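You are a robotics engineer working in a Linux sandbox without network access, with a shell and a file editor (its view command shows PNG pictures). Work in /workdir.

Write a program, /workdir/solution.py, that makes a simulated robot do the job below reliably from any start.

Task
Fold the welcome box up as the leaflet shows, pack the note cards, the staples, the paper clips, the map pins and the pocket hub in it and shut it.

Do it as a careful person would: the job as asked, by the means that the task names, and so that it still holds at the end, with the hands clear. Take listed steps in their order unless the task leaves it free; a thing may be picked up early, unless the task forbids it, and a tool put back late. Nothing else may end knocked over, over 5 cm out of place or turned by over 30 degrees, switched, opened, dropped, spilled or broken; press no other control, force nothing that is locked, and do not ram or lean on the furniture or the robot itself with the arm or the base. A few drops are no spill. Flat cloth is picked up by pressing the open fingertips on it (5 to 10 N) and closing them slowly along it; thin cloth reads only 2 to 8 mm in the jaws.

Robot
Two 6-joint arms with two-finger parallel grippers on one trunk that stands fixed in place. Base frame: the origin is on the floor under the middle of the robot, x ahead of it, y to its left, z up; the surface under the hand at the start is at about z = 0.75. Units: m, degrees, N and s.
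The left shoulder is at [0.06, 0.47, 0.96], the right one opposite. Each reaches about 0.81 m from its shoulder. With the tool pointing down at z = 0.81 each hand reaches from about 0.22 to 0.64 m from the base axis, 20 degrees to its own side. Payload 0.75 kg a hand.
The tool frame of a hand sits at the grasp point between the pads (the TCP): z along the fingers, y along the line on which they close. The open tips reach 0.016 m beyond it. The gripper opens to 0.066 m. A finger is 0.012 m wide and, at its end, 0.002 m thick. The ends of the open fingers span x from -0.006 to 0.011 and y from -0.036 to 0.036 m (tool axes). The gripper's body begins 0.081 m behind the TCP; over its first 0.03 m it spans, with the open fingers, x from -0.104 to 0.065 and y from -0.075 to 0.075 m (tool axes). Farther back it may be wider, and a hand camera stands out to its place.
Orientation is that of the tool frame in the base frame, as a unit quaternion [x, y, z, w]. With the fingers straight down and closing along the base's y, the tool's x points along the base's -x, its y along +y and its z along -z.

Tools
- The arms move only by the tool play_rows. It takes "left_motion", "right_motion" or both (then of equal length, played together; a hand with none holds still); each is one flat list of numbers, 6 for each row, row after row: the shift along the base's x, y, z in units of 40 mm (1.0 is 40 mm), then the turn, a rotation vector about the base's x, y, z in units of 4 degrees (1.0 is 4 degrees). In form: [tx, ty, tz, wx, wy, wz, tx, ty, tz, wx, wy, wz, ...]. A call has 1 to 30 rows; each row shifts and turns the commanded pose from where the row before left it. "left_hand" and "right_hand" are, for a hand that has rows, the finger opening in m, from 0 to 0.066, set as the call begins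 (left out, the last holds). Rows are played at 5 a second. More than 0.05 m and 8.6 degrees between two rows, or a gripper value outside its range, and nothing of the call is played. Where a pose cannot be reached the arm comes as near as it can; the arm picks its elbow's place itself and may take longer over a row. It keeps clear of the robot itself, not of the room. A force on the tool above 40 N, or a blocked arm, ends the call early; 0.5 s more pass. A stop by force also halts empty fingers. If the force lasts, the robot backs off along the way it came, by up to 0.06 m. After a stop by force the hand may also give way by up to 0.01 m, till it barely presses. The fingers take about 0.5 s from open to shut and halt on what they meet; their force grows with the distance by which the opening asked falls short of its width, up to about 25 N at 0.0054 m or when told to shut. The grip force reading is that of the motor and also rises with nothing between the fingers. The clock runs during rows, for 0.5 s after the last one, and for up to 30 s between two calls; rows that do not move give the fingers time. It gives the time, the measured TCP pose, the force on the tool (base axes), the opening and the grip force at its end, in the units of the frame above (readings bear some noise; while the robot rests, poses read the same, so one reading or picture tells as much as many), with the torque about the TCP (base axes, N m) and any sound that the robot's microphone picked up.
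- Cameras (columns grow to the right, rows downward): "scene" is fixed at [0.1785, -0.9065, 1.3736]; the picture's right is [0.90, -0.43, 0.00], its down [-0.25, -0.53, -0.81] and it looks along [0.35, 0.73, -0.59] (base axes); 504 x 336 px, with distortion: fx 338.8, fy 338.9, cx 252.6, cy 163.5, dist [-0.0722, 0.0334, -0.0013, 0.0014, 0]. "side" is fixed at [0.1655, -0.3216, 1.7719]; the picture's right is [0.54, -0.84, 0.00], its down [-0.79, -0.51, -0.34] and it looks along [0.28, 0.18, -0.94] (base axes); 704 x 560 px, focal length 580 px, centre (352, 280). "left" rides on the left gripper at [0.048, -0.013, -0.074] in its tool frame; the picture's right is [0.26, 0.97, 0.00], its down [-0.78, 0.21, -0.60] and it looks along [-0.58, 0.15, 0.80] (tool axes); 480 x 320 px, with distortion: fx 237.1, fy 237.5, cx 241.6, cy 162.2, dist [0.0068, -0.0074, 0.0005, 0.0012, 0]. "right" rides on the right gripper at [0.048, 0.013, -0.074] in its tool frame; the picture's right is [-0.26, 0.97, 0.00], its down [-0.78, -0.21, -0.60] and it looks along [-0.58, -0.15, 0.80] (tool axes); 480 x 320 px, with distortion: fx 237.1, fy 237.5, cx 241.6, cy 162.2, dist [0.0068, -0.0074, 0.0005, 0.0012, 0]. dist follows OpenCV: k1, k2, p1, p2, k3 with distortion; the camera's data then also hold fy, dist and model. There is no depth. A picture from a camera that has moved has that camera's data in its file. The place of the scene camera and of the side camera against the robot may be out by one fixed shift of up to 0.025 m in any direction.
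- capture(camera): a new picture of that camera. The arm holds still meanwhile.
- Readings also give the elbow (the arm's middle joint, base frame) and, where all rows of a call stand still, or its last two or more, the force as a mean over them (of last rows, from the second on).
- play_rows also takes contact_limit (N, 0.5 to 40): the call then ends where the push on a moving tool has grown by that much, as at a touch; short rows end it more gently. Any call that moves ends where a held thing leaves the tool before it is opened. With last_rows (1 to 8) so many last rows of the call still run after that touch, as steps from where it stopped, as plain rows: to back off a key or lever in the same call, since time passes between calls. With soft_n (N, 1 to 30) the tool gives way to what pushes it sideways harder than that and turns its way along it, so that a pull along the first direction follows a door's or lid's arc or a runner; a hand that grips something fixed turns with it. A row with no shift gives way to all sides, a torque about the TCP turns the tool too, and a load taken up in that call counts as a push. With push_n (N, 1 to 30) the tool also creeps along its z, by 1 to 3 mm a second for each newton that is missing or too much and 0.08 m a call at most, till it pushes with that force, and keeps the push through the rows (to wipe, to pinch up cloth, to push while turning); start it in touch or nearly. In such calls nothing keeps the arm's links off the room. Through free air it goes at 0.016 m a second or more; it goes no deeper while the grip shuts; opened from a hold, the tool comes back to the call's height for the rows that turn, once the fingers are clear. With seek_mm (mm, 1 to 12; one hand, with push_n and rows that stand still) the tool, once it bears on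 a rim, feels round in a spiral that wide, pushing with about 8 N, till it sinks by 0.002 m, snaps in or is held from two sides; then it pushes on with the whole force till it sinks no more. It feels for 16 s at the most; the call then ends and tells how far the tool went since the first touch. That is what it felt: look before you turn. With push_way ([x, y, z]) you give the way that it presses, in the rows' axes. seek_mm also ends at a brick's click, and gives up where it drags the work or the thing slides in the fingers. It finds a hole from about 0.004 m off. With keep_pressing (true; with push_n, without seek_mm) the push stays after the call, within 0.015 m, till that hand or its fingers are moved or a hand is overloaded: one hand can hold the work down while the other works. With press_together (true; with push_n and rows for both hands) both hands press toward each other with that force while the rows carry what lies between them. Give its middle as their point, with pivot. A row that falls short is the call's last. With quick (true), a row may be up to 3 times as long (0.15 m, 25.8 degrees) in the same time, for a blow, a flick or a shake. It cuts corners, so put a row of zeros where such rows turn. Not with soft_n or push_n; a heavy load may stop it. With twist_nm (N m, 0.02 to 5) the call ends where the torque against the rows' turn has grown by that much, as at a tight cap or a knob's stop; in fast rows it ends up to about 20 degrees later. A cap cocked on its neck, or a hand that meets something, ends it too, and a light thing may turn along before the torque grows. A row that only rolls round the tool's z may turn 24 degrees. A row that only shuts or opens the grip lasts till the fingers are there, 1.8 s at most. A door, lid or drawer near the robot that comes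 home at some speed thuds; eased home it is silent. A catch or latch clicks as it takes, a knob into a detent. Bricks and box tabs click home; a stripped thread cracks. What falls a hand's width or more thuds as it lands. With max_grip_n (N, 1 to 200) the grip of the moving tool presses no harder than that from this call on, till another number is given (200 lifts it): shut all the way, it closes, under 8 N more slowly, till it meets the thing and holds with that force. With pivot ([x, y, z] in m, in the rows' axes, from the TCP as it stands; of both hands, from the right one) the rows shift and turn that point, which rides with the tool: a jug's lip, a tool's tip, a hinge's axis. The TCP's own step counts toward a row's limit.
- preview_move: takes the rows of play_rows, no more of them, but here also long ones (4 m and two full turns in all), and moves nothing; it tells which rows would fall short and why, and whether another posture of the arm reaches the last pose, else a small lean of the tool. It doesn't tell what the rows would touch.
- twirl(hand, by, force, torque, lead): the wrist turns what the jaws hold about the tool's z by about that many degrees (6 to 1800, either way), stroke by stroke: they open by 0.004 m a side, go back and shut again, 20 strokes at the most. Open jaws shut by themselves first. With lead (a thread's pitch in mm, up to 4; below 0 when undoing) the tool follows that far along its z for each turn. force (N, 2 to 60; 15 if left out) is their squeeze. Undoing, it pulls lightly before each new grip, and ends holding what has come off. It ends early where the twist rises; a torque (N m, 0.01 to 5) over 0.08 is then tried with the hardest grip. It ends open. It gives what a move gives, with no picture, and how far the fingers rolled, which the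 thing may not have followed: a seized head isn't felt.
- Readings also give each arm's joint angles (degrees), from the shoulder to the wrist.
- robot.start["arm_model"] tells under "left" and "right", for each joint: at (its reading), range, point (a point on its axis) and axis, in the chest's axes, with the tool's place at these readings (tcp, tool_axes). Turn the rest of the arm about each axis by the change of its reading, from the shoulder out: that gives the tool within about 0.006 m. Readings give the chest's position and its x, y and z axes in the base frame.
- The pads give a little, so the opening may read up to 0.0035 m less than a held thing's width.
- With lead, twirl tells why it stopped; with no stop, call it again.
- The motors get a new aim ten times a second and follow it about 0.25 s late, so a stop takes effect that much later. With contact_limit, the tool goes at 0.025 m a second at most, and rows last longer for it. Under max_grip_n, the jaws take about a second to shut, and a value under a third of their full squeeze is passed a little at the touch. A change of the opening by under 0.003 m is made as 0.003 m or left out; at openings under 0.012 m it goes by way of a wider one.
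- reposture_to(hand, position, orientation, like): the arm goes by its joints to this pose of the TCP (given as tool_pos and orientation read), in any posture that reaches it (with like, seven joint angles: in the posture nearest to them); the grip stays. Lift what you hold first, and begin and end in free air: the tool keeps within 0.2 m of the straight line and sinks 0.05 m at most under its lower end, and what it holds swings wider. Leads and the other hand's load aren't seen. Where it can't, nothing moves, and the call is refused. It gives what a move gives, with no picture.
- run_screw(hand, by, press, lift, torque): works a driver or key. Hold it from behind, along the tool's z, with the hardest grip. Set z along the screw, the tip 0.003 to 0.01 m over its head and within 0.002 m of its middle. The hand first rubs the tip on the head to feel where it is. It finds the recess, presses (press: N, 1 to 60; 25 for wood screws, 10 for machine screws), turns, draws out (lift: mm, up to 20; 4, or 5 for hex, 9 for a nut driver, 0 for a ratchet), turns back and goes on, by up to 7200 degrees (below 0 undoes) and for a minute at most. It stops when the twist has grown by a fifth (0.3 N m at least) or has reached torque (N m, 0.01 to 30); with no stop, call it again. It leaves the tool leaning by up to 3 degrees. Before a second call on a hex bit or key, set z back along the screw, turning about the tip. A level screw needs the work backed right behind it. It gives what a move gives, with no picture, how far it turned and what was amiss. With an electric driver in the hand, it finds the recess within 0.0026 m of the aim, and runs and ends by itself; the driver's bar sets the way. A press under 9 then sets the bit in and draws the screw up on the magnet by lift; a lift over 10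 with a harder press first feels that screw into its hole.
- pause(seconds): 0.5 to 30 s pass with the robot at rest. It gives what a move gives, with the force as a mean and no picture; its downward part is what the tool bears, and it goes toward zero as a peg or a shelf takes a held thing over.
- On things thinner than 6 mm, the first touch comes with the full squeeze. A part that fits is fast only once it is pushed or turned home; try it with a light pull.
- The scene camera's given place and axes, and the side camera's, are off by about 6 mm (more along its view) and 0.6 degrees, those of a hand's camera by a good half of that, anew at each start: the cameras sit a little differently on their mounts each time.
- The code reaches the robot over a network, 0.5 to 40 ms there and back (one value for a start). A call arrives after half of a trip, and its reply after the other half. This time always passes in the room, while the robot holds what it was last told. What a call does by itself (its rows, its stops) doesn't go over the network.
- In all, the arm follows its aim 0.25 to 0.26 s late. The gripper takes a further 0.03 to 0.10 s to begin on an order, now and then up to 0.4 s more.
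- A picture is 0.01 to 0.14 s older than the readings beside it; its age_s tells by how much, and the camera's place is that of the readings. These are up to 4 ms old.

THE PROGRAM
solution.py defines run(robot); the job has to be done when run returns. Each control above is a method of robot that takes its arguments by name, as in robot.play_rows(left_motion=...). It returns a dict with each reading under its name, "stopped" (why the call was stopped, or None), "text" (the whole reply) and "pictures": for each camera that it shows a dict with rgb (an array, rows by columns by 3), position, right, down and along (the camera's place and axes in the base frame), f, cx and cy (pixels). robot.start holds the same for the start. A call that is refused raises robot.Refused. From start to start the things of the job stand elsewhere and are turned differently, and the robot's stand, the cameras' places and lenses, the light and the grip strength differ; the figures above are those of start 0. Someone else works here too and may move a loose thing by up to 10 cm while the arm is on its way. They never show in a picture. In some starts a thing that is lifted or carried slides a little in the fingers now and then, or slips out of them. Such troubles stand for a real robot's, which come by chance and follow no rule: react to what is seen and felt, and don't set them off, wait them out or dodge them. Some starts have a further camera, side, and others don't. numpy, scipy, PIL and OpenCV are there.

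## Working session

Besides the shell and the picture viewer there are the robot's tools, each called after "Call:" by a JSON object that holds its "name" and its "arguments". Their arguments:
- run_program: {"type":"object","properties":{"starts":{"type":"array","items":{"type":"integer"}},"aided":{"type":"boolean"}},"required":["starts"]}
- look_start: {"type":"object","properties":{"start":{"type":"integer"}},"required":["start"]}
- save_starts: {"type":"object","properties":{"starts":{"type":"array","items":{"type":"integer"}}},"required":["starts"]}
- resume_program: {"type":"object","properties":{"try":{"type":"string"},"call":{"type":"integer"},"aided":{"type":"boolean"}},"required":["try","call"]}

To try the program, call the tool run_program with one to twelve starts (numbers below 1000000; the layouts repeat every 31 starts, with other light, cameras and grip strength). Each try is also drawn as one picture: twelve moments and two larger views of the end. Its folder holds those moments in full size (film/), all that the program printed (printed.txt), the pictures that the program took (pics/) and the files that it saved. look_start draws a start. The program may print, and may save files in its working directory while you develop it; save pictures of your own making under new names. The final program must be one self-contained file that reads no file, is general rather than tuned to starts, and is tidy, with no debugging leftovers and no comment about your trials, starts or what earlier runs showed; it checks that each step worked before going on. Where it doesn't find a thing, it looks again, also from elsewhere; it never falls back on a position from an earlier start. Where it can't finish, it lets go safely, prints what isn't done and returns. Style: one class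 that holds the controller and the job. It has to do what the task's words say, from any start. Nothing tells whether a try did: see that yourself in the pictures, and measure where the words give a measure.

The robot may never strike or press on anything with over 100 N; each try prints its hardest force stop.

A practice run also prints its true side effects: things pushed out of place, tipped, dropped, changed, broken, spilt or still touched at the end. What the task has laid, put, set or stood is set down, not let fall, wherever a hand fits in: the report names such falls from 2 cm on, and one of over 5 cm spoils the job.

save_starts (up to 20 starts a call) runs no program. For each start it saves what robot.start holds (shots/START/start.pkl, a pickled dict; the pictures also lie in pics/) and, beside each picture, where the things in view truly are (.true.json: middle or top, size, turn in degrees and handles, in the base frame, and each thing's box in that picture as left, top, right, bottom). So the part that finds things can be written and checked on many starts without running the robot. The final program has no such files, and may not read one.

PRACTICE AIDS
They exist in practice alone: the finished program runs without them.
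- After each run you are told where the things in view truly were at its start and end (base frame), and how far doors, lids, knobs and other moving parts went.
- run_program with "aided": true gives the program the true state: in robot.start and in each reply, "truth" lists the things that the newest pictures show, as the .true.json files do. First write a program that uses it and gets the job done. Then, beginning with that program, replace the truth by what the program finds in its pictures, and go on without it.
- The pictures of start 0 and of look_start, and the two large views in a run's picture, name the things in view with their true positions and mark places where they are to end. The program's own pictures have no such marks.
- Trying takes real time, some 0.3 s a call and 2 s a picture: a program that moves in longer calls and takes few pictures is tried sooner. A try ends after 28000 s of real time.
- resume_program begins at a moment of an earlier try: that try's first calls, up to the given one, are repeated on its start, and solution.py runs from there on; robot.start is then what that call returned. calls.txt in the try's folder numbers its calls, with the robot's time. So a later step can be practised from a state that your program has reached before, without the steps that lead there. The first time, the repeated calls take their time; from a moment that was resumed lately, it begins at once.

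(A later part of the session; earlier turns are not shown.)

```bash
cd /workdir && cat p/6lid.py p/7pack.py p/8run.py
```

```text
    # ------------------------------------------------------------------ the lid

    def lid_point(self, wall, lid, along, off=0.0):
        """A point off the outside of the lid, against the back wall's crease."""
        return rot_y(-rad(wall)) @ ((0.0475, 0, 0) + rot_y(-rad(lid)) @ (along, 0, -BOARD / 2 - off))

    def lift_way(self):
        hinge, ways = self.crease("back wall"), []
        for wing in ("left lid wing", "right lid wing"):
            frame = pose((0.015, 0, 0)) @ inverse(hinge) @ self.crease(wing, 0, True)
            ways += [Rec(hand=hand, cost=0, grip=frame @ pose((0.022, 0, 0), axes((-1, 0, 0), (0, 0, side)))) for hand, side in product(SHOULDER, (1, -1))]
        return self.best(ways, lambda way, a: tip_at(hinge, rot_y(-a) @ way.grip[:3, 3], rot_y(-a / 2) @ way.grip[:3, :3]),
                         np.linspace([0], rad(42), 8), 0.02, self.holds_at(FLOOR_HOLDS))

    def lift_lid(self):
        """Lifts the lid by a wing, so that it stays clear of the table."""
        way = self.arrange(self.lift_way)
        hand = way.hand
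        self.hold_down(way.hold, 16)
        self.travel(hand, way.poses[0] @ pose((0, 0, -0.035)), opening=0.026, max_grip_n=200)
        self.move(hand, way.poses[0], speed=0.06)
        self.stay(hand, opening=0)
        self.move(hand, *way.poses[1:], speed=0.07)
        self.wait(5)
        self.move(hand, *way.poses[:3:-1])
        self.stay(hand, opening=0.025)
        self.move(hand, way.poses[4] @ pose((0, 0, -0.05)))
        self.let_go(way.hold.hand)
        self.angle["back wall"] = 13.0
        self.look(hand, "back wall", "lid")
        if self.angle["back wall"] + self.angle["lid"] < 6:
            raise Trouble("the lid sank back onto the table")

    def raise_back(self):
        """One finger goes under the lid and raises it, with the back wall, till that stands against the ears."""
        def step(wall, lid, along=0.133, off=0.0):
            x, _, z = self.lid_point(wall, lid, along, off)
            return x, z, 52, WIDE

        wall, lid = self.angle["back wall"], self.angle["lid"]
        steps = [step(wall, lid, 0.2, 0.005), step(wall, lid, 0.17, 0.015), step(wall, lid, off=0.015)]
        steps += [step(a, lid + b) for a, b in zip(np.linspace(wall, 82, 7), np.linspace(6, 14, 7))]
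        way = self.arrange(lambda: self.straddle_way("back wall", steps, (0, 35, -35), {"back wall": 87, "lid": lid + 16}))
        self.hold_down(way.hold, 16)
        self.travel(way.hand, self.straddle(way, *steps[0]), 0.9, opening=WIDE, max_grip_n=200)
        self.move(way.hand, *[self.straddle(way, *s) for s in steps[1:]], speed=0.06)
        self.wait(6)
        self.note(way.hand, "raised")
        back = [step(a, lid + 4, off=0.005) for a in (80, 68, 55)] + [step(50, lid, 0.2, 0.03)]
        self.move(way.hand, *[self.straddle(way, *s) for s in back])
        self.angle["back wall"] = 42.0
        self.let_go(way.hold.hand)
        self.look(way.hand, "back wall", "lid")
        if self.angle["back wall"] < 25:
            raise Trouble("the back wall didn't stay up")

    def on_lid(self, way, wall, lid, along, tilt, off=0.0):
        """The fingertips on the outside of the lid, this far from its crease."""
        point = self.lid_point(wall, lid, along, off + 0.0055 * abs(np.sin(rad(wall + lid + tilt))))
        return tip_at(way.frame, point, rot_y(rad(tilt)) @ rot_x(rad(way.lean)) @ axes((0, 0, -1), (0, way.side, 0)), (0.0025, 0, TIP))

    def sweep_steps(self):
        wall, lid = self.angle["back wall"], self.angle["lid"]
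        tilt = np.interp(wall + lid, (60, 150), (70, 33))
        return ([(wall, lid, 0.185 if wall < 55 else 0.13, tilt, 0.03), (wall, lid, 0.13, tilt, 0.012)]
                + [step for step in SWEEP if step[0] + step[1] > wall + lid + 5])

    def backstops(self, name):
        """The ways in which a hand could set its fingertips against the outside of a wall."""
        return [Rec(hand=hand, cost=0.1 * abs(lean), push=-self.crease(name)[:3, 0],
                    down=tip_at(self.crease(name), (0.0053, 0, 0.035), rot_y(rad(45)) @ rot_x(rad(lean)) @ axes((0, 0, -1), (0, side, 0)), (0.0025, 0, TIP)))
                for hand, lean, side in product(SHOULDER, (0, 15, -15, 28, -28), (1, -1))]

    def on_flap(self, way, lid, flap, tilt, off=0.0):
        """The outer fingertip on the outside of the flap, the other one over the lid."""
        x, _, z = self.lid_point(90, lid, 0.1532, -BOARD / 2) + rot_y(-rad(90 + lid + flap)) @ (0.024, 0, -BOARD / 2 - off)
        return self.straddle(way, -0.1632 - x, z, tilt, 0.04)

    def tuck_steps(self):
        flap = self.angle["lid flap"]
        return ([(46, flap, 14, 0.004), (56, flap, 12, 0.001)] + [(68, a, 9 + 0.07 * (a - 60)) for a in np.linspace(flap, 108, 4)]
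                + [(69, 108, 13), (70, 108, 14), (74, 108, 17), (79, 106, 22)])

    def shut_way(self):
        sweeps = [Rec(hand=hand, side=side, lean=lean, frame=self.crease("back wall"), cost=0.1 * abs(lean))
                  for hand, side, lean in product(SHOULDER, (1, -1), (0, 15, -15))]
        way = self.best(sweeps, self.on_lid, self.sweep_steps(), 0.02, self.backstops("front wall"), {"back wall": 90, "lid": 55})
        if way:
            tucks = [Rec(hand=way.hold.hand, side=side, lean=lean, stays=1, frame=self.crease("front wall"), cost=0.2 * abs(lean))
                     for side, lean in product((1, -1), (0, 15, -15))]
            way.tuck = self.best(tucks, self.on_flap, self.tuck_steps(), 0.04, self.backstops("back wall"), {"back wall": np.nan})
            if way.tuck:
                way.score = min(way.score, way.tuck.score)
                return way

    def sweep_lid(self, way):
        """One hand pushes the lid over while the other keeps the box from sliding away."""
        stop, steps = way.hold, self.sweep_steps()
        self.travel(stop.hand, pose(-0.02 * stop.push) @ stop.down, opening=0.02, max_grip_n=200)
        self.move(stop.hand, stop.down, speed=0.03, force=0.5 * stop.push)
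        self.travel(way.hand, way.poses[0], 0.95, opening=0.02, max_grip_n=200)
        for T, (wall, lid, along, *_) in zip(way.poses[1:], steps[1:]):
            self.move(way.hand, T, speed=0.05, force=way.frame[:3, :3] @ rot_y(-rad(wall + lid)) @ (0, 0, min(0.25, 0.02 * (lid - steps[0][1])) / along))
        self.stay(way.hand, 2, force=(0, 0, -4.1))
        self.note(way.hand, "swept")

    def tuck_flap(self, way):
        """One hand takes the lid over, bends its flap in against the other hand behind the box, and lowers it."""
        hand, stop = way.hand, way.hold
        self.move(hand, pose(0.07 * stop.push + (0, 0, 0.02)) @ self.aim(hand), pose(0.11 * stop.push) @ way.poses[0], way.poses[0],
                  opening=0.04, force=(0, 0, 0))
        self.true_up(hand)
        self.move(hand, *way.poses[1:3], speed=0.04)
        self.move(stop.hand, *[pose((0, 0, z) - 0.012 * stop.push) @ stop.down for z in (0.045, 0)], speed=0.06, force=(0, 0, 0))
        self.true_up(stop.hand)
        self.move(stop.hand, stop.down, speed=0.03)
        squeeze = 0
        for T, bend in zip(way.poses[3:], np.diff([step[1] for step in self.tuck_steps()[2:]])):
            short = (self.tool(hand) - self.aim(hand) - self.tool(stop.hand) + self.aim(stop.hand))[:3, 3] @ stop.push
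            squeeze = np.clip(squeeze + 0.07 * bend + 120 * short, 0.1, 10)
            self.stay(stop.hand, 2, force=squeeze * stop.push)
            self.move(hand, T, speed=0.02, force=(0, 0, -1) - squeeze * stop.push)
            self.note(stop.hand, f"short {short * 1000:.1f} f {squeeze:.1f}")
        self.stay(stop.hand, force=(0, 0, 0))
        self.move(hand, self.on_flap(way, 79, 92, 18, 0.002), self.on_flap(way, 82, 90, 10, 0.004), speed=0.02, force=(0, 0, -2))
        self.note(stop.hand, "in")
        self.move(hand, self.straddle(way, -0.003, 0.05, 1, 0.04), speed=0.02, spin=10, force=(0, 0, -7))
        self.wait(6)
        self.note(stop.hand, "down")
        self.let_go(hand)
        self.move(stop.hand, pose((0, 0, 0.01) - 0.03 * stop.push) @ stop.down)
        self.note(stop.hand, "off")

    def measure_lid(self):
        """The angle of the lid at which its print, seen by both hands, lies in one place."""
        def likeness(angle):
            points = apply(panel_frames(self.place, self.angle | {"lid": angle})["lid"], grid((-0.085, 0.145), (0.085, 0.27), 0.002, 0))
            prints = np.array([sample(cv2.blur(view.rgb[..., 0], (5, 5)) + view.hidden, project(view, points)).ravel() for view in views])
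            both = np.isfinite(prints).all(0)
            return np.corrcoef(prints[:, both])[0, 1] if both.mean() > 0.25 else 0

        views = [self.peer(hand, apply(self.place, (0, 0, 0.05)), 0.3, SHOULDER[hand]) for hand in SHOULDER]
        angle = max(range(40, 104), key=likeness)
        self.p("lid", angle, round(likeness(angle), 2), norm(views[0].pose[:3, 3] - views[1].pose[:3, 3]).round(2))
        return angle if likeness(angle) > 0.6 else 40

    def shut(self):
        way = self.arrange(self.shut_way)
        self.p("shut", way.hand, round(way.score))
        self.sweep_lid(way)
        self.angle.update({"back wall": 50.0, "lid": 40.0})
        self.tuck_flap(way.tuck)
        self.angle.update({"back wall": 88.0, "lid": 91.0})
        if self.measure_lid() < 84:
            self.angle.update({"back wall": 55.0, "lid": 50.0})
            raise Trouble("the lid sprang open again")

    # ------------------------------------------------------------------ the goods

    def in_box(self, T):
        return outside(apply(inverse(self.place), T[:3, 3]), (-0.1, -0.075, -1), (0.1, 0.08, 1)) < 0

    def resting(self, T):
        """The level pose under this one, on the box's floor, the tray or the table."""
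        on_tray = outside(apply(inverse(self.tray), T[:3, 3])[:2], -TRAY[:2], TRAY[:2]) < 0
        return pose((*T[:2, 3], TABLE + (BOARD if self.in_box(T) else 0.004 * on_tray)), rot_z(heading(T)))

    def spot(self, view, name, near, reach):
        """Where one of the goods shows in a picture, or None."""
        found = find_good(view, GOODS[name], self.resting(near), reach)
        self.score = found.score
        if found.score > (0.42 if self.in_box(found.pose) else 0.55 if GOODS[name].colour else 0.61):
            self.goods[name] = self.resting(found.pose)
            return self.goods[name]

    def seek(self, name):
        """Looks for one of the goods where it was, on the tray, in the box and between them."""
        ends = [self.tray @ pose((0, y, 0)) for y in (0.08, -0.08)]
        for distance, reach in ((0.28, 0.13), (0.38, 0.22)):
            for near in (self.goods.get(name, self.tray), *ends, self.place, blend(self.tray, self.place, 0.5)):
                with suppress(Trouble):
                    view = self.peer(nearer_hand(self.tray), near[:3, 3], distance, near[:3, 3])
                    if [self.spot(view, other, near, reach) for other in (name, *GOODS.keys() - self.goods.keys() - {name})][0] is not None:
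                        return
        raise Trouble(f"the {name} can't be found")

    def grips(self, name, turns, most):
        """The grips on one of the goods, in its own frame, that a hand reaches with ease."""
        grips = []
        for hand, turn, tilt, lean in product(SHOULDER, turns, (0, 10, -10, 18, -18, 30, -30, 42, -42), (0, 10, -10)):
            grip = tip_at(pose(R=rot_z(rad(turn))), (-0.00022 * tilt, 0, 0.004 + 0.00008 * abs(tilt) + 0.0002 * abs(lean)),
                          rot_x(rad(lean)) @ rot_y(rad(tilt)) @ DOWN, (0.0025, 0, TIP))
            strain = -ease(joints_for(hand, self.goods[name] @ grip))
            if abs(tilt) <= most and strain < 15:
                grips.append(Rec(hand=hand, grip=grip, cost=0.6 * strain + 0.03 * abs(tilt) + 0.4 * abs(lean)))
        return grips

    def carry_way(self, name, grips, goals):
        """To take one of the goods by one of these grips to one of these goals, given with their costs."""
        least = min((grip.cost for grip in grips), default=0)
        ways = [Rec(hand=grip.hand, grip=grip.grip, goal=goal, cost=grip.cost - least + cost) for grip, (cost, goal) in product(grips, goals)]
        return self.best(ways, lambda way, s, z: pose((0, 0, z)) @ blend(self.goods[name], way.goal, s) @ way.grip,
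                         [(0, 0.035), (0.25, 0.064), (0.6, 0.064), (1, 0.064), (1, 0.026), (1, 0 if self.in_box(goals[0][1]) else 0.026)], 0.022, touch=TABLE + 0.03)

    def carry(self, name, way):
        hand, width = way.hand, np.abs(way.grip[:2, 1]) @ GOODS[name].size[:2]
        was = self.goods.pop(name)
        self.travel(hand, was @ way.grip @ pose((0, 0, -0.07)), opening=WIDE, max_grip_n=200)
        now = self.spot(self.snap(hand), name, was, 0.007)
        if now is None or norm(now[:3, 3] - was[:3, 3]) > 0.015 or norm(now - was) > 0.3:
            raise Trouble(f"the {name} moved")
        self.move(hand, pose((0, 0, 0.024)) @ now @ way.grip, opening=width + 0.018)
        self.true_up(hand)
        self.move(hand, now @ way.grip, speed=0.04)
        self.set_down.discard(name)
        self.stay(hand, 3, opening=0, max_grip_n=9)
        self.await_jaws(hand)
        self.note(hand, "gripped")
        for path in (way.poses[:1], way.poses[1:5], [pose((0, 0, -0.001)) @ way.goal @ way.grip]):
            if abs(self.opening(hand) - width) > 0.006:
                raise Trouble(f"the {name} slipped")
            self.move(hand, *path, speed=0.1 if len(path) > 1 else 0.04)
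            self.note(hand, "carried")
            if len(path) > 1:
                self.true_up(hand)
        self.stay(hand, 2, opening=width + 0.005)
        self.goods[name] = way.goal
        self.set_down.add(name)
        self.move(hand, way.poses[3], speed=0.06)

    def is_packed(self, name):
        """Tells whether one of the goods was set down in the box, clear of where the lid's wings and flap go."""
        corners = np.array(list(product((-0.5, 0.5), (-0.5, 0.5), [0]))) * GOODS[name].size
        corners = apply(inverse(self.place) @ self.goods[name], corners)
        return name in self.set_down and outside(corners, (-0.089, -0.067, -1), (0.089, 0.08, 1)).max() < 0

    def bring_nearer(self, name):
        """Sets one of the goods down on a free spot of the tray where the hands get at it better."""
        goals = []
        for x, y, turn in product((-0.035, 0.035), np.linspace(-0.1, 0.1, 7), rad(range(0, 360, 30))):
            T = self.resting(self.tray @ pose((x, y, 0), rot_z(turn)))
            if all(norm(T[:3, 3] - there[:3, 3]) > 0.065 for other, there in self.goods.items() if other != name):
                goals.append((40 * norm(T[:2, 3] - (0.3, 0)) + 12 * abs((T[:3, 3] - SHOULDER[nearer_hand(T)]) @ T[:3, 1]), T))
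        way = self.carry_way(name, self.grips(name, range(0, 360, 90 if GOODS[name].size[0] < 0.06 else 180), 42), goals)
        if not way:
            raise Trouble(f"the {name} can't be reached")
        self.carry(name, way)

    def packing_way(self, name):
        x, y = GOODS[name].berth
        grips = self.grips(name, (0, 180), 18 if y < 0 else 42)
        if not grips:
            raise Trouble(f"the {name} can't be gripped")
        return self.arrange(lambda: self.carry_way(name, grips, [(0, self.place @ pose((x, y, BOARD), rot_z(turn))) for turn in rad([90, -90])]))

    def pack(self, name):
        """Puts one of the goods in its place in the box."""
        self.seek(name)
        if self.is_packed(name):
            return
        try:
            way = self.packing_way(name)
        except Trouble:
            self.bring_nearer(name)
            way = self.packing_way(name)
        self.p("carry", way.hand, round(way.score), deg(way.grip[:2, 2]).round())
        self.carry(name, way)
        if self.spot(self.look(way.hand), name, way.goal, 0.02) is None or not self.is_packed(name):
            raise Trouble(f"the {name} didn't come to lie in the box")

    # ------------------------------------------------------------------ the job

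    def back_off(self):
        """Takes the load off both hands, opens them a little and draws them out of the work."""
        for hand in sorted(SHOULDER, key=lambda hand: -self.arm[hand].force[2]):
            if self.arm[hand].command is not None and self.aim(hand)[2, 3] < TABLE + 0.16:
                with suppress(Trouble):
                    self.stay(hand, 3, opening=self.opening(hand) + 0.012, max_grip_n=200, force=(0, 0, 0))
                with suppress(Trouble):
                    self.move(hand, self.aim(hand) @ pose((0, 0, -0.05)), speed=0.05)
                with suppress(Trouble):
                    self.let_go(hand, 0.04)

    def persist(self, step, *names, states=({},)):
        """Does a step; after trouble it backs off, looks at the box and the named panels, and tries again."""
        for attempt in range(4):
            try:
                if attempt:
                    self.look(nearer_hand(self.place), *names, states=states)
                return step()
            except Trouble as trouble:
                self.p("TROUBLE", trouble)
                self.back_off()
                if attempt == 3:
                    raise

    def build_front(self):
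        self.persist(partial(self.fold, "wall top", 20, 40), "wall top")
        self.persist(self.raise_front, "front wall", "wall top")
        self.persist(self.seat_front, states=(RAISED, SPRUNG, LOCKED))

    def build_back(self):
        self.fold_pair("lid wing", 88, 94)
        self.persist(lambda: self.fold("lid flap", 50, 58), "lid flap")
        self.persist(self.lift_lid, "back wall", "lid")
        self.persist(self.raise_back, "back wall", "lid")

    def work(self):
        steps = {"finding the blank": self.survey, "raising the sides": lambda: self.fold_pair("side", 86.5, 94),
                 "turning the ears in": self.turn_ears, "locking the front wall": self.build_front,
                 "raising the back wall": self.build_back}
        steps |= {f"packing the {name}": partial(self.persist, partial(self.pack, name)) for name in GOODS}
        steps["shutting the lid"] = partial(self.persist, self.shut, "back wall", "lid", "lid flap")
        try:
            for what in list(steps):
                steps[what]()
                self.mark(what)
                del steps[what]
        except Trouble as trouble:
            print(f"Not done: {', '.join(steps)}; {trouble}.")
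            self.p("NOT DONE", trouble)
            self.back_off()
        for hand in SHOULDER:
            with suppress(Trouble):
                self.park(hand)
```

```bash
cd /workdir && cat p/dev.py p/x.py mk oo o t25.py ed.py; cat lib.py; cat t26.py
```

```text
import sys, pickle, copy, time, traceback
np.set_printoptions(precision=4,suppress=True,linewidth=200)
KNOWN=('taken','stopped','text','t','truth','pictures','chest position','chest axes','arm_model')
def short(k): return ''.join(w[0] for w in k.split())
class Dev(BoxPacker):
    def __init__(s,robot,state=None):
        super().__init__(robot); s.log=[]; s.calls=[]; s.truth={}; s.n=0; s.out=[]; s.states={}; s.last={}; s.gauge=np.eye(4)
        if state:
            s.__dict__.update(pickle.load(open(f'/workdir/runs/{state[0]}/states.pkl','rb'))[state[1]])
            if state[0]<'076': s.fresh=set(s.truth); s.gauge=s.place@inverse(s.truebox())
        s.verbose=False; s.rescue=False; s.take(robot.start)
    def p(s,*a):
        if a[0] in('TROUBLE','NOT DONE'): a=(s.n,a[0],str(a[1]).split(':')[0],'/'.join(f.name for f in traceback.extract_tb(a[1].__traceback__)[1:] if f.name[0]!='<'))
        s.out.append(' '.join(str(x) for x in a)); open('live.txt','a').write(s.out[-1]+'\n')
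    def mark(s,name=None):
        s.states[s.n]=copy.deepcopy({k:v for k,v in s.__dict__.items() if k not in('robot','reading','log','out','states','light','calls') and not callable(v)})
        if name: s.p('MARK',name,s.n,'t',s.reading['t'])
    def call(s,control,**a):
        s.n+=1; r=s.take(super().call(control,**a))
        st=[f for f in traceback.extract_stack() if f.name not in('<module>','call','play','move','stay','wait','persist','<lambda>','work','job','run')]
        s.calls.append(dict(n=s.n,control=control,where=[(f.name,f.lineno) for f in st[-3:]],stop=r.get('stopped'),t=s.reading['t'],**{h:dict(F=s.reading[h+'_ft_force'],M=s.reading[h+'_moment'],op=s.opening(h),g=s.reading[h+'_grasp_force'],q=s.joints(h),aim=A.q,ff=A.force,lag=A.lag,cmd=A.command,read=s.read_joints(h)) for h,A in s.arm.items()}))
        if control=='capture':
            c=a['camera']; s.log.append(dict(cam=c,tag=str(s.n),pic=r['pictures'][c],r={k:v for k,v in s.reading.items() if k not in('pictures','truth','text')},truth=dict(s.truth),fresh=s.fresh))
        return r
    def take(s,r):
        s.fresh=set()
        for t in r.get('truth') or []:
            k=t['name'].replace('welcome box ',''); s.truth[k]=t; s.fresh.add(k)
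        if r.get('stopped'): s.p(s.n,'gave' if 'left the tool' in r['stopped'] else 'STOP '+r['stopped'][11:].split('(the read')[0].replace('the force on the tool passed its limit at',''))
        for k in r:
            if k not in KNOWN and not k.startswith(('left_','right_','stopped in')) and 'allow a turn' not in k and k!='stops so far': s.p(s.n,'NOTE',k[:60],':',str(r[k])[:90])
        return r
    def cap(s,c): s.call('capture',camera=c)
    def truebox(s):
        tr=s.truth; a=[(0,0)];b=[tr['welcome box']['centre'][:2]]
        for k,p in PANELS.items():
            if p.parent=='floor' and k in s.fresh: a.append(p.crease[:2,3]);b.append(tr[k]['pivot'][:2])
        a=np.array(a)@[1,1j];b=np.array(b)@[1,1j]
        yaw=np.angle(((b-b.mean())*np.conj(a-a.mean())).sum()+0.01*np.exp(1j*rad(tr['welcome box']['yaw']))); c=b.mean()-a.mean()*np.exp(1j*yaw)
        return s.gauge@pose([c.real,c.imag,0.75],rot_z(yaw))
    def perr(s,A,B=None):
        B=s.truebox() if B is None else B
        return ' '.join(f'{v:.1f}' for v in (*(A[:2,3]-B[:2,3])*1000,deg(wrap(2*(heading(A)-heading(B))))/2))
    def shown(s,k,t):
        new=abs(s.last.get(k,0)-t['now'])>1.2
        if new: s.last[k]=t['now']
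        return new
    def tr(s):
        if 'welcome box' not in s.fresh: return ''
        b=s.truth['welcome box']
        return ' '.join(map(str,['@',*b['centre'][:2],round(b['yaw'])%360,f"tilt{b['tilt']}" if b['tilt'] else '',*[short(k)+'='+str(round(t['now'])) for k,t in s.truth.items() if 'now' in t and k in s.fresh and s.shown(k,t)]]))
    def note(s,h,tag=''):
        if not s.verbose: return
        if isinstance(s.verbose,str): s.cap(OTHER[h] if s.verbose=='other' else s.verbose)
        B=s.place[:3,:3]; s.mark()
        s.p(f'{s.n:3d}',tag,'e',*(B.T@(s.tool(h)[:3,3]-s.aim(h)[:3,3])*1000).round().astype(int),'F',*(B.T@s.reading[h+'_ft_force']).round().astype(int),'op',round(s.opening(h)*1000,1),round(s.reading[h+'_grasp_force']),s.tr())
    def track(s,view,expected,names,reach):
        s.log[-1]['track']=dict(pose=view.pose,mask=np.packbits(np.isnan(view.shade)),names=names,reach=reach,place=s.place,angle=dict(expected))
        f=super().track(view,expected,names,reach)
        if "welcome box" in s.fresh and expected!=s.angle and abs(expected["front wall"]-s.truth["front wall"]["now"])>20: s.p(s.n,"alt",round(f.hits),round(f.share,2)); return f
        if 'welcome box' in s.fresh:
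            bad={k:round(f.angles[k]-s.truth[k]['now']) for k in PANELS if k in s.fresh and abs(f.angles[k]-s.truth[k]['now'])>2.5 and ('ear' not in k or k in names or s.angle[k])}
            s.p(s.n,'look',view.hand[0],'' if f.sure else 'UNSURE',f'{f.hits:.0f} {f.share:.2f} err',s.perr(f.place),*[f'{short(k)}{v:+d}' for k,v in bad.items()],s.tr())
            if s.rescue and f.sure and (any(abs(v)>8 for v in bad.values()) or norm(f.place[:2,3]-s.truebox()[:2,3])>0.008):
                s.p('RESCUE'); f.place=s.truebox(); f.angles.update({k:s.truth[k]['now'] for k in bad}); s.angle.update({k:s.truth[k]['now'] for k in bad})
        else: s.p(s.n,'look',view.hand[0],f.sure,f'{f.hits:.0f} {f.share:.2f}',*[f'{short(k)}={f.angles[k]:.0f}' for k in names])
        return f
    def spot(s,view,name,near,reach):
        f=super().spot(view,name,near,reach); s.log[-1].setdefault('spots',[]).append((name,near,reach,view.pose))
        if name==s.now: s.p(s.n,'spot',short(name),f'{s.score:.2f}',name in s.fresh and f is not None and s.perr(f,s.item(name)),s.inbox(name))
        return f
    def item(s,k): return s.gauge@pose(s.truth[k]['centre'],rot_z(rad(s.truth[k]['yaw'])))
    def inbox(s,k):
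        T=inverse(s.truebox())@s.item(k)
        return f"in {(T[:3,3]*1000).round()} {deg(heading(T))%180:.0f} t{s.truth[k]['tilt']}" if k in s.fresh and norm(T[:2,3])<.13 else ''
    def pack(s,name):
        s.now=name; s.mark(); super().pack(name)
    def look(s,*a,**k):
        v=super().look(*a,**k); s.mark(); return v
    def shift_box(s,goal):
        s.p('shift to',goal[:2,3].round(3),round(deg(heading(goal)))%360); super().shift_box(goal)
    def survey(s):
        super().survey(); cv2.imwrite('light.png',np.uint8(np.clip(np.nan_to_num(s.light),0,1.2)*200)[::-1,::-1])
        for h,a in s.arm.items(): s.p(h,deg(a.offset).round(1),(a.eye[:3,3]*1000).round(1))
        if s.truth:
            s.fresh=set(s.truth); t=s.truth.get('goods tray')
            s.p('box err',s.perr(s.place),s.tr(),'tray err',t and s.perr(s.tray,pose(t['centre'],rot_z(rad(t['yaw'])))),'edge',s.near_limit[1][[0,-1]].round(3))
            s.gauge=s.place@inverse(s.truebox())
        s.mark('surveyed')
def run(robot):
    t0=time.time(); d=Dev(robot,STATE)
    try: job(d)
    except Exception: d.p('EXC',repr(sys.exc_info()[1]),*[f'{f.name}:{f.lineno}' for f in traceback.extract_tb(sys.exc_info()[2])[1:]])
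    d.p('real',round(time.time()-t0),'cpu',round(time.process_time()),'sim',d.reading['t'],'calls',d.n)
    pickle.dump(d.log,open('log.pkl','wb')); pickle.dump(d.calls,open('calls.pkl','wb')); pickle.dump(d.states,open('states.pkl','wb')); open('out.txt','w').write('\n'.join(d.out)+'\n')
STATE=None
def job(d): d.work(); d.cap('scene'); d.last={}; d.p('END',d.tr(),'clicks',d.clicks)
#!/bin/sh
cd /workdir; cat p/[0-9]*.py p/dev.py p/x.py > solution.py; python3 -m py_compile solution.py
#!/usr/bin/env python3
"""very short digest of runs"""
import sys,glob,re,os
n=sys.argv[1] if len(sys.argv)>1 and sys.argv[1]!='-' else sorted(os.listdir('/workdir/runs'))[-1][:3]
for r in sorted(glob.glob(f'/workdir/runs/{n}*')):
    o=['==',r[14:]]; last=None; uns=0
    for l in open(r+'/out.txt'):
        w=l.split()
        if m:=re.match(r'([a-z ]+) (?:hold|turn) (\d+) set (\S+)',l):
            k=''.join(x[0] for x in m[1].split()); v=str(round(float(m[3])))
            if k==last and o[-1][-1].isdigit(): o[-1]+=','+v
            else: o.append(k+':'+v)
            last=k
        elif m:=re.match(r'(\d+) look \w (UNSURE)? \d+ \S+ err (\S+) (\S+) (\S+)([^@]*)',l):
            if m[2]: uns+=1
            else:
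                b=[x for x in m[6].split() if abs(int(re.search(r'[+-]\d+',x)[0]))>5]+[f'{m[3]},{m[4]}mm']*(abs(complex(float(m[3]),float(m[4])))>5)
                if b: o.append(f'({m[1]} '+' '.join(b)+')')
        elif w[1:2] in(['STOP'],['TROUBLE'],['NOT']) or w[0] in('EXC','lid','clicks','END','real') or 'NOTE' in l and 'click' not in l: o.append('['+' '.join(w).replace('TROUBLE the','').replace('right arm stopped','').replace('left arm stopped','').replace('/move/play','')[:130]+']')
    print(*o,'unsure',uns)
#!/usr/bin/env python3
import sys,glob,re,os
n=sys.argv[1] if len(sys.argv)>1 and sys.argv[1]!='-' else sorted(os.listdir('/workdir/runs'))[-1][:3]
for r in sorted(glob.glob(f'/workdir/runs/{n}*')):
    print('==',r[14:]); t=open(r+'/out.txt').read()
    if len(sys.argv)>2 and 'MARK '+sys.argv[2] in t: t=t[t.index('MARK '+sys.argv[2]):]
    t=re.sub(r'^(left|right) \[.*\n','',t,flags=re.M)
    t=re.sub(r'look (\w)  \d+ [01]\.\d+ err -?[01]\.\d -?[01]\.\d -?0\.\d',r'\1',t)
    t=re.sub(r'\n[a-z ]+ (?:hold|turn) (\d+) set \S+ score (\S+)',r' h\1 s\2',t)
    t=re.sub(r'@ 0(\.\d+) (-?)0(\.\d+)',r'@\1 \2\3',t)
    print(re.sub(' +',' ',t))
import pickle,sys
from solution import *
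for run in sys.argv[1:]:
  for c in pickle.load(open(f'runs/{run}/calls.pkl','rb')):
    for h in SHOULDER:
        a=c[h]
        if not a['ff'].any() or c['control']=='capture': continue
        T,A=forward(h,a['q']),forward(h,a['aim'])
        tips=[(apply(T,(0,y,TIP))-apply(A,(0,y,TIP)))*1000 for y in (a['op']/2,-a['op']/2)]
        low=int(np.argmin([apply(A,(0,y,TIP))[2] for y in (a['op']/2,-a['op']/2)]))
        L=forward(h,a['aim']+a['lag'])
        print(c['n'],c['where'][-1],'F',a['F'],'ff',a['ff'].round(),'tip',tips[low].round(1),'lag',((L-A)[:3,3]*1000).round(1),'rot',deg(rot_vector(T[:3,:3]@A[:3,:3].T)).round(1),'q',deg(a['q']).round())
def sub(f,a,b):
    f='/workdir/p/'+f+'.py'; s=open(f).read(); assert s.count(a)==1,(f,s.count(a),a); open(f,'w').write(s.replace(a,b))
def method(f,name,new):
    """replace a def (function or method) by new text"""
    import re
    f='/workdir/p/'+f+'.py'; s=open(f).read()
    m=re.search(r'^( *)def '+name+r'\(.*\n(?:\n*\1 .*\n)*',s,re.M); assert m,name
    open(f,'w').write(s[:m.start()]+new.strip('\n')+'\n'+s[m.end():] if new else s[:m.start()]+s[m.end():].lstrip('\n'))
import glob,pickle,json,time,sys
for f in sorted(glob.glob('/workdir/p/1*.py')): exec(open(f).read())
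exec(''.join(open(f).read() for f in sorted(glob.glob('/workdir/p/[2-9]*.py'))))
np.set_printoptions(precision=4,suppress=True,linewidth=200)
FLAT={n:0.0 for n in PANELS}
def things(n):
    return {t['name'].replace('welcome box ',''):t for c in ('left','right','side','scene') for f in glob.glob(f'/workdir/shots/{n}/pics/000_{c}.true.json') for t in json.load(open(f))['things']}
def truebox(tr,fresh=None):
    a=[(0,0)];b=[tr['welcome box']['centre'][:2]]
    for k,p in PANELS.items():
        if p.parent=='floor' and k in tr and (fresh is None or k in fresh): a.append(p.crease[:2,3]);b.append(tr[k]['pivot'][:2])
    a=np.array(a)@[1,1j];b=np.array(b)@[1,1j]
    yaw=np.angle(((b-b.mean())*np.conj(a-a.mean())).sum()+0.004*np.exp(1j*rad(tr['welcome box']['yaw']))); c=b.mean()-a.mean()*np.exp(1j*yaw)
    return pose([c.real,c.imag,0.75],rot_z(yaw))
def perr(A,B): return np.r_[(A[:2,3]-B[:2,3])*1000,deg(wrap(heading(A)-heading(B)))].round(1)
def draw(view,fit,z=1):
    im=cv2.resize(np.clip(view.rgb*230/np.percentile(view.rgb,98),0,255).astype(np.uint8),None,fx=z,fy=z,interpolation=cv2.INTER_CUBIC); s=fit.seen
    for p,k,w,m,o in zip(project(view,on_panels(fit.place,fit.angles,s.panel,s.point),fit.camera),s.kind,s.weight,fit.miss,s.open):
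        if o: cv2.circle(im,tuple(int(v) for v in ((p+.5)*z-.5)*16),18,[(0,255,0),(0,200,255),(255,255,0),(0,140,0)][k] if w>0.1 and abs(m)<1 else (255,0,0),-1,cv2.LINE_AA,4)
    return im
def montage(ims,n=3,w=1440):
    ims=[cv2.resize(i,ims[0].shape[1::-1]) for i in ims]
    while len(ims)%n: ims.append(ims[0]*0)
    im=np.vstack([np.hstack(ims[i:i+n]) for i in range(0,len(ims),n)])
    cv2.imwrite('/workdir/v/a.png',cv2.resize(im,None,fx=w/im.shape[1],fy=w/im.shape[1],interpolation=cv2.INTER_AREA)[...,::-1])
class Replay:
    """BoxPacker on logged pictures"""
    def __new__(cls,run):
        L=pickle.load(open(f'/workdir/runs/{run}/log.pkl','rb')); r=Rec(start=L[0]['r']); b=BoxPacker(r); b.p=print; b.L=L
        def snap(e):
            r.capture=lambda camera: dict(e['r'],pictures={camera:e['pic']}); return b.snap(e['cam'])
        b.view=snap; return b
cv2.imwrite('/workdir/v/a.png',np.zeros((8,8,3),np.uint8))
def draw_good(im,v,g,T,z=1,c=(255,255,255)):
    P=(project(v,apply(T,np.array([(1,1,2),(1,-1,2),(-1,-1,2),(-1,1,2)])*g.size/2))+.5)*z-.5
    for p in P: cv2.circle(im,tuple(int(x) for x in p*16),28,c,-1,cv2.LINE_AA,4)
    return P.mean(0)
import pickle,sys,glob
from solution import *
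L={"front wall": 90.0, "wall top": 78.0, "inner wall": 101.0}; S={"front wall": 52.0, "wall top": 47.0, "inner wall": 60.0}
for r in sorted(glob.glob('runs/089*')):
  for e in pickle.load(open(r+'/log.pkl','rb')):
    t=e.get('track')
    if t and t['angle']['inner wall']>50 and 'front wall' in t['names']:
        v=view_of(e['pic']); v.pose=t['pose']; v.shade[np.unpackbits(t['mask']).reshape(v.shade.shape)>0]=np.nan
        b=BoxPacker.__new__(BoxPacker); b.place=t['place']; o=[]
        for H in (L,S):
            b.angle=t['angle']|H|{'left side':89.5,'right side':89.5}; f=b.track(v,(),0.035); o+=[f.sure,round(f.hits),round(f.share,2),round(f.hits*f.share),'|']
        print(r[-2:],e['tag'],e['truth']['front wall']['now'],*o)
```

```bash
cd /workdir && ./oo 100; ./oo 089
```

```text
== 100_start31 ls:2,3,3 (134 ls+29) ls:30,4 (178 ls-36) ls:-9,51,70,87 [240  left side doesn't stay up fold] rs:3,4,29,58,84,87 lbe:92 rbe:92 lfe:87 rfe:86 (509 wt+37) wt:37 [534  front wall didn't stay up raise_front] [564  front wall didn't stay up raise_front] [595  front wall didn't stay up raise_front] [626  front wall didn't stay up raise_front] [632 NOT DONE the front wall didn't stay up build_front/persist/raise_front] [END @ 0.406 -0.213 178 rs=88 ls=88 rbe=92 lbe=91 clicks 0] [real 1188 cpu 71 sim 1239.7 calls 635] unsure 2
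== 100_start63 ls:12,33,60,86,90 rs:25,50,70,88 lbe:92 rbe:92 lfe:87 rfe:86 wt:13 (389 wt+8) wt:26 (398 wt+7) [clicks 2] llw:36,67,96 rlw:39,65,96 lf:35,59 [736  map pins slipped pack/pack/carry] [828  pocket hub slipped pack/pack/carry] [lid 93 0.99 0.31] [END @ 0.331 -0.119 183 rs=92 wt=92 rbe=90 bw=88 ls=92 l=93 llw=96 lbe=90 rlw=96 clicks 2] [real 1758 cpu 95 sim 1877.1 calls 908] unsure 3
== 100_start64 rs:31,61,85,89 ls:5,28,55,84 [233   fold/stroke] (238 ls+22 16.4,-5.9mm) (240 ls+22 lbe-19) [250 STOP row 24 (right hand): 43 N] [250   fold_ear] (272 ls+22 lbe-17) [282 STOP row 15 (right hand): 42 N] [282   fold_ear] (290 ls+21 lbe-40) (308 ls+19) lbe:80,93 rbe:94 lfe:86 rfe:86 wt:18,36 [clicks 2] llw:38,67 [608 STOP row 2 (right hand): 52 N] [608   fold/stroke] rlw:41,69,96 lf:34,58 [849  note cards moved pack/pack/carry] [lid 93 0.99 0.31] [END @ 0.336 -0.111 185 rs=91 rbe=90 bw=88 rlw=95 l=93 llw=94 lbe=91 ls=92 clicks 2] [real 1817 cpu 120 sim 1919.2 calls 936] unsure 11
== 100_start66 ls:3 (90 ls+22) ls:24,5,26,53,82,87 rs:6,30,58,84,88 lbe:92 rbe:93 lfe:86 rfe:85 (433 wt-8) wt:14,38 (477 wt-7) [477  front wall didn't stay up raise_front] (507 wt-8) [507  front wall didn't stay up raise_front] (537 wt-7) [537  front wall didn't stay up raise_front] [567  front wall didn't stay up raise_front] [573 NOT DONE the front wall didn't stay up build_front/persist/raise_front] [END @ 0.352 -0.159 189 rs=89 rbe=92 ls=89 lbe=91 clicks 0] [real 1115 cpu 66 sim 1151.8 calls 576] unsure 0
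== 100_start67 ls:5,26,59,83,86 rs:21,57,85,90 lbe:92 rbe:92 lfe:86 rfe:87 (371 wt+18) wt:28 [394  front wall didn't stay up raise_front] [425  front wall didn't stay up raise_front] [457  front wall didn't stay up raise_front] [489  front wall didn't stay up raise_front] [495 NOT DONE the front wall didn't stay up build_front/persist/raise_front] [END @ 0.386 -0.247 179 ls=88 rs=90 lbe=91 rbe=91 clicks 0] [real 1019 cpu 60 sim 1033.0 calls 498] unsure 0
== 100_start68 ls:26,49,69,86,89 rs:35,60,84,90 lbe:93 rbe:91 lfe:86 rfe:86 (358 wt+17) wt:29 (381 wt-6) [381  front wall didn't stay up raise_front] [412  front wall didn't stay up raise_front] [444  front wall didn't stay up raise_front] [476  front wall didn't stay up raise_front] [482 NOT DONE the front wall didn't stay up build_front/persist/raise_front] [END @ 0.387 -0.242 182 rs=91 rbe=90 lbe=92 clicks 0] [real 1002 cpu 60 sim 1015.4 calls 485] unsure 0
== 100_start69 ls:3,10,29,59,81,87 (194 rs+13) rs:13 (215 rs+14) rs:14 (236 rs+15) rs:15 (257 rs+11) rs:11 (278 rs+6) rs:9,28,56,79,87 [358  right side doesn't stay up fold] lbe:93 rbe:92 lfe:86 rfe:87 (495 wt+22) wt:31 [518  front wall didn't stay up raise_front] [550  front wall didn't stay up raise_front] [582  front wall didn't stay up raise_front] [614  front wall didn't stay up raise_front] [620 NOT DONE the front wall didn't stay up build_front/persist/raise_front] [END @ 0.403 -0.23 181 rs=88 rbe=91 ls=88 lbe=92 clicks 0] [real 1176 cpu 68 sim 1238.1 calls 623] unsure 0
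== 100_start71 ls:9,33,62,83,87 rs:26,56,85,90 lbe:92 rbe:93 lfe:87 rfe:86 (404 wt+24) wt:32 (413 wt+24) (436 wt-6) [436  front wall didn't stay up raise_front] [467  front wall didn't stay up raise_front] [498  front wall didn't stay up raise_front] [528  front wall didn't stay up raise_front] [534 NOT DONE the front wall didn't stay up build_front/persist/raise_front] [END @ 0.365 -0.238 178 ls=88 rs=91 lbe=91 rbe=91 clicks 0] [real 1072 cpu 66 sim 1097.4 calls 537] unsure 0
== 100_start72 (79 ls+7) ls:10,29,54,82,89 rs:25,58,86,90 lbe:93 rbe:92 lfe:86 rfe:86 (386 wt+6 iw-6) wt:26 (409 iw-8) (419 iw-8) [clicks 2] (494 llw+7) llw:28,60,97 rlw:42,70,96 lf:39,58 [lid 91 0.98 0.31] [END @ 0.354 -0.059 183 rs=92 rbe=91 l=92 rlw=97 bw=87 llw=97 lbe=91 clicks 2] [real 1646 cpu 91 sim 1762.2 calls 855] unsure 3
== 100_start73 ls:7,39,65,86 rs:22,58,85,88 lbe:92 rbe:93 lfe:85 rfe:85 wt:15,35 (408 fw+18 wt-12) [408  front wall didn't stay up raise_front] (410 fw+17 wt-10) (434 fw+15 wt-8) [434  front wall didn't stay up raise_front] (436 fw+15 wt-8) (460 fw+17 wt-11) [460  front wall didn't stay up raise_front] (462 fw+17 wt-10) (486 fw+15 wt-9) [486  front wall didn't stay up raise_front] [486 NOT DONE the front wall didn't stay up build_front/persist/raise_front] [END @ 0.372 -0.214 29 lbe=91 ls=88 rs=88 lfe=86 fw=4 wt=53 rfe=86 clicks 0] [real 1009 cpu 67 sim 1032.8 calls 488] unsure 0
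== 089_start31 [59 STOP in row 5 (right hand): the force on the tool passed its limit at 40] [59  : stopped in row 5 (right hand): the force on the tool passed its limit at 40 N (the readings are from after the stop); the co] [75 STOP in row 5 (right hand): the force on the tool passed its limit at 57] [75  : stopped in row 5 (right hand): the force on the tool passed its limit at 57 N (the readings are from after the stop); the co] [91 STOP in row 5 (right hand): the force on the tool passed its limit at 55] [91  : stopped in row 5 (right hand): the force on the tool passed its limit at 55 N (the readings are from after the stop); the co] [96 re is no place where the hands get at the box fold/arrange] [96 NOT DONE there is no place where the hands get at the box fold_pair/persist/fold/arrange] [END @ 0.254 -0.149 154 clicks 0] [real 237 cpu 35 sim 240.4 calls 99] unsure 0
== 089_start34 (66 rs+6) rs:15,39,65 [108 STOP in row 5 (right hand): the held thing left the tool; the commanded] rs:86 ls:8,34,62,84,86,93 lbe:92 rbe:92 lfe:86 rfe:86 (352 wt+10) wt:28 (374 wt+8 iw-7) (384 wt+9 iw-7) [403 STOP in row 3 (left hand): the held thing left the tool; the commanded p] (416 fw-10) [clicks 2] llw:5,43 [484 STOP in row 2 (right hand): the force on the tool passed its limit at 40] [484  : stopped in row 2 (right hand): the force on the tool passed its limit at 40 N (the readings are from after the stop); the c] llw:97 (522 -0.3,-5.3mm) rlw:41,69,97 lf:2,4 (621 lf-26) lf:11,59 [lid 91 0.99 0.31] [END @ 0.372 -0.009 188 fw=89 bw=87 wt=90 rfe=90 rbe=90 iw=89 lfe=90 lf=88 clicks 2] [real 1770 cpu 122 sim 1857.3 calls 846] unsure 7
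== 089_start37 (64 ls+9) ls:15,29,50,71,87 rs:31,62,88 lbe:92 rbe:91 lfe:87 rfe:87 wt:10 (340 wt+6) wt:36 (373 wt+6) [389 STOP in row 4 (left hand): the held thing left the tool; the commanded p] [391 STOP in row 4 (left hand): the held thing left the tool; the commanded p] [393 STOP in row 3 (left hand): the held thing left the tool; the commanded p] [412  box can't be made out lock_front/look/look] [422  box can't be made out look/look] [432  box can't be made out look/look] [442  box can't be made out look/look] [442 NOT DONE the box can't be made out build_front/persist/look/look] [END @ 0.389 -0.129 166 ls=88 rbe=90 lbe=91 clicks 0] [real 1067 cpu 144 sim 1069.2 calls 444] unsure 20
== 089_start43 (77 rs+7) rs:14,36,63,87 ls:4 (159 ls-7) ls:26,57,85 [201 STOP in row 5 (right hand): the held thing left the tool; the commanded] ls:88 lbe:92 rbe:93 lfe:86 rfe:87 (325 wt+7) wt:29 [375 STOP in row 3 (left hand): the held thing left the tool; the commanded p] [378 STOP in row 3 (left hand): the held thing left the tool; the commanded p] (389 fw-8) [clicks 2] llw:41,70,96 rlw:41,68,96 lf:1 [544 STOP in row 2 (right hand): the force on the tool passed its limit at 44] [544  : stopped in row 2 (right hand): the force on the tool passed its limit at 44 N (the readings are from after the stop); the c] (566 lf-20) lf:16,59 (638 iw+8) (653 iw+8) (665 iw+7) (679 iw+8) (698 iw+8) [698  note cards didn't come to lie in the box pack/pack] [711  pocket hub moved pack/pack/carry] (750 iw+7) (760 iw+8) [lid 92 0.99 0.3] [END @ 0.392 -0.018 185 rbe=91 rfe=90 bw=88 fw=89 iw=86 wt=93 lf=88 lfe=90 clicks 2] [real 1672 cpu 122 sim 1795.1 calls 807] unsure 8
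== 089_start60 rs:18,44,66,86 [123 STOP in row 5 (right hand): the held thing left the tool; the commanded] [126 STOP in row 2 (right hand): the force on the tool passed its limit at 44] [126  : stopped in row 2 (right hand): the force on the tool passed its limit at 44 N (the readings are from after the stop); the c] ls:8,36,62 [200 STOP in row 5 (right hand): the held thing left the tool; the commanded] ls:80,88 lbe:93 rbe:93 lfe:86 rfe:86 wt:20,38 [422 STOP in row 4 (left hand): the held thing left the tool; the commanded p] [424 STOP in row 4 (left hand): the held thing left the tool; the commanded p] [427 STOP in row 1 (left hand): the held thing left the tool; the commanded p] (437 fw-8) [clicks 2] llw:42 [488 STOP in row 1 (right hand): the force on the tool passed its limit at 44] [488  : stopped in row 1 (right hand): the force on the tool passed its limit at 44 N (the readings are from after the stop); the c] [491 STOP in row 3 (right hand): the held thing left the tool; the commanded] llw:96 rlw:40,69,96 (592 lf-22) lf:16,60 [lid 92 0.98 0.31] [END @ 0.33 -0.099 186 rs=90 rbe=90 bw=87 rlw=96 l=92 llw=96 lbe=90 clicks 2] [real 1710 cpu 115 sim 1814.1 calls 826] unsure 6
```

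```bash
cd /workdir && for s in 69 31; do ./o 100_start$s | cut -c1-150 | head -70; done
```

```text
== 100_start69
cal 1 1 1 1 1 1 0 1 1 1 1 1 1 1 0 1
box err -4.2 1.4 0.4 @.452 -.203 160 tray err -7.0 1.0 1.0 edge [0.175 0.247]
MARK surveyed 46 t 141.5
MARK finding the blank 46 t 141.5
67 r @.451 -.203 159 h159 s-4
88 r ls+5 @.447 -.201 158 ls=5 h159 s-3
109 r @.435 -.196 156 ls=30 h159 s-3
132 r @.434 -.196 156 ls=60 h159 s-3
142 gave
144 gave
146 gave
154 r @.421 -.192 156 ls=82 lbe=-3 lfe=-3 h159 s-3
164 gave
173 r @.41 -.188 156 ls=88 lbe=-18 lfe=-18 h159 s-3
194 r rs+13 @.414 -.192 154 h159 s-3
215 r rs+14 @.416 -.195 153 h159 s-3
236 r rs+15 @.417 -.197 153 h159 s-3
257 r rs+11 @.417 -.198 153 h159 s-3
278 r rs+6 @.419 -.198 153 rs=3 h159 s-3
299 r @.431 -.206 152 rs=27 h159 s-3
319 r @.433 -.208 152 rs=58 h159 s-3
329 gave
331 gave
339 r @.45 -.219 150 rs=79 rfe=-3 rbe=-3 h159 s-3
349 gave
358 r @.463 -.224 149 rs=88 rfe=-15 rbe=-15 h159 s-3
358 TROUBLE the right side doesn't stay up fold
360 r @.463 -.224 149 
MARK raising the sides 360 t 691.2
362 r @.463 -.224 149 
381 r @.464 -.224 149 lbe=92 h155 s-5
383 r @.464 -.224 149 
shift to [ 0.429 -0.222] 141
393 r @.432 -.223 141 
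411 r @.432 -.222 141 rbe=91 h155 s-5
413 r @.432 -.222 141 
shift to [ 0.398 -0.28 ] 150
423 r @.404 -.279 150 
442 r @.4 -.279 149 lfe=87 h147 s-6
444 r @.4 -.279 149 
shift to [ 0.396 -0.218] 181
454 r @.4 -.223 179 
473 r @.403 -.224 180 rfe=88 h147 s-8
MARK turning the ears in 473 t 957.3
495 r wt+22 @.404 -.229 181 wt=9 h68 s-4
518 l wt-4 @.404 -.229 181 
518 TROUBLE the front wall didn't stay up raise_front
526 r wt-3 @.404 -.229 181 
550 l wt-4 @.404 -.229 181 
550 TROUBLE the front wall didn't stay up raise_front
559 r wt-3 @.404 -.229 181 
582 l wt-3 @.403 -.23 181 
582 TROUBLE the front wall didn't stay up raise_front
591 r wt-3 @.403 -.23 181 
614 l wt-3 @.403 -.23 181 
614 TROUBLE the front wall didn't stay up raise_front
620 NOT DONE the front wall didn't stay up build_front/persist/raise_front
END @.403 -.23 181 rs=88 rbe=91 ls=88 lbe=92 clicks 0
real 1176 cpu 68 sim 1238.1 calls 623

== 100_start31
cal 2 1 1 1 1 2 2 2 1 1 1 1 1 1 0 1
box err -2.8 0.1 0.2 @.347 -.19 152 tray err 0.0 -1.0 0.0 edge [0.179 0.155]
MARK surveyed 48 t 145.3
MARK finding the blank 48 t 145.3
69 r @.345 -.19 152 h159 s-3
91 r ls+3 @.345 -.189 152 h159 s-3
112 r @.338 -.186 152 h159 s-3
134 r ls+29 @.337 -.186 151 ls=1 h159 s-3
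155 r ls+3 @.334 -.187 151 h159 s-3
176 look r UNSURE 53 0.93 err -0.5 -0.0 0.0 ls-11 @.322 -.179 150 ls=26
178 r ls-36 @.322 -.179 150 h159 s-3
200 r @.317 -.178 150 ls=52 h159 s-3
222 r @.315 -.178 150 ls=70 h159 s-3
240 r @.303 -.176 152 lfe=-12 ls=87 lbe=-12 h159 s-3
240 TROUBLE the left side doesn't stay up fold
242 r @.303 -.176 152 
shift to [ 0.39 -0.207] 144
252 r @.397 -.207 143 
274 r rs+3 @.397 -.209 143 h159 s-3
296 r @.399 -.213 142 rs=3 h159 s-3
318 r @.41 -.219 142 rs=28 h159 s-3
338 r @.41 -.222 142 rs=59 h159 s-3
356 r @.411 -.227 142 rfe=-5 rs=84 rbe=-5 h159 s-3
369 gave
375 r @.421 -.233 141 rfe=-19 rs=88 rbe=-19 h159 s-3
MARK raising the sides 375 t 720.3
377 r @.421 -.233 141 
395 r @.422 -.232 141 lbe=91 h155 s-5
397 r @.422 -.232 141 
416 r @.423 -.231 142 rbe=92 h155 s-6
418 r @.423 -.231 142 
shift to [ 0.375 -0.232] 150
428 r @.378 -.229 150 
447 r @.376 -.229 149 lfe=88 h147 s-5
449 r @.376 -.229 149 
shift to [ 0.373 -0.199] 173
459 r @.376 -.202 171 
478 r @.375 -.201 170 rfe=86 h147 s-8
MARK turning the ears in 478 t 957.3
shift to [ 0.402 -0.201] 179
488 r @.407 -.202 177 
509 r wt+37 @.406 -.212 178 h68 s-4
532 look l UNSURE 40 0.60 err 1.1 0.2 -0.2 wt+36 @.407 -.212 178 
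534 l @.407 -.212 178 
534 TROUBLE the front wall didn't stay up raise_front
540 r @.407 -.212 178 
564 l @.407 -.212 178 
564 TROUBLE the front wall didn't stay up raise_front
572 r @.407 -.212 178 
595 l @.406 -.212 178 
595 TROUBLE the front wall didn't stay up raise_front
603 r @.406 -.212 178 
626 l @.406 -.213 178 
626 TROUBLE the front wall didn't stay up raise_front
632 NOT DONE the front wall didn't stay up build_front/persist/raise_front
END @.406 -.213 178 rs=88 ls=88 rbe=92 lbe=91 clicks 0
real 1188 cpu 71 sim 1239.7 calls 635
```

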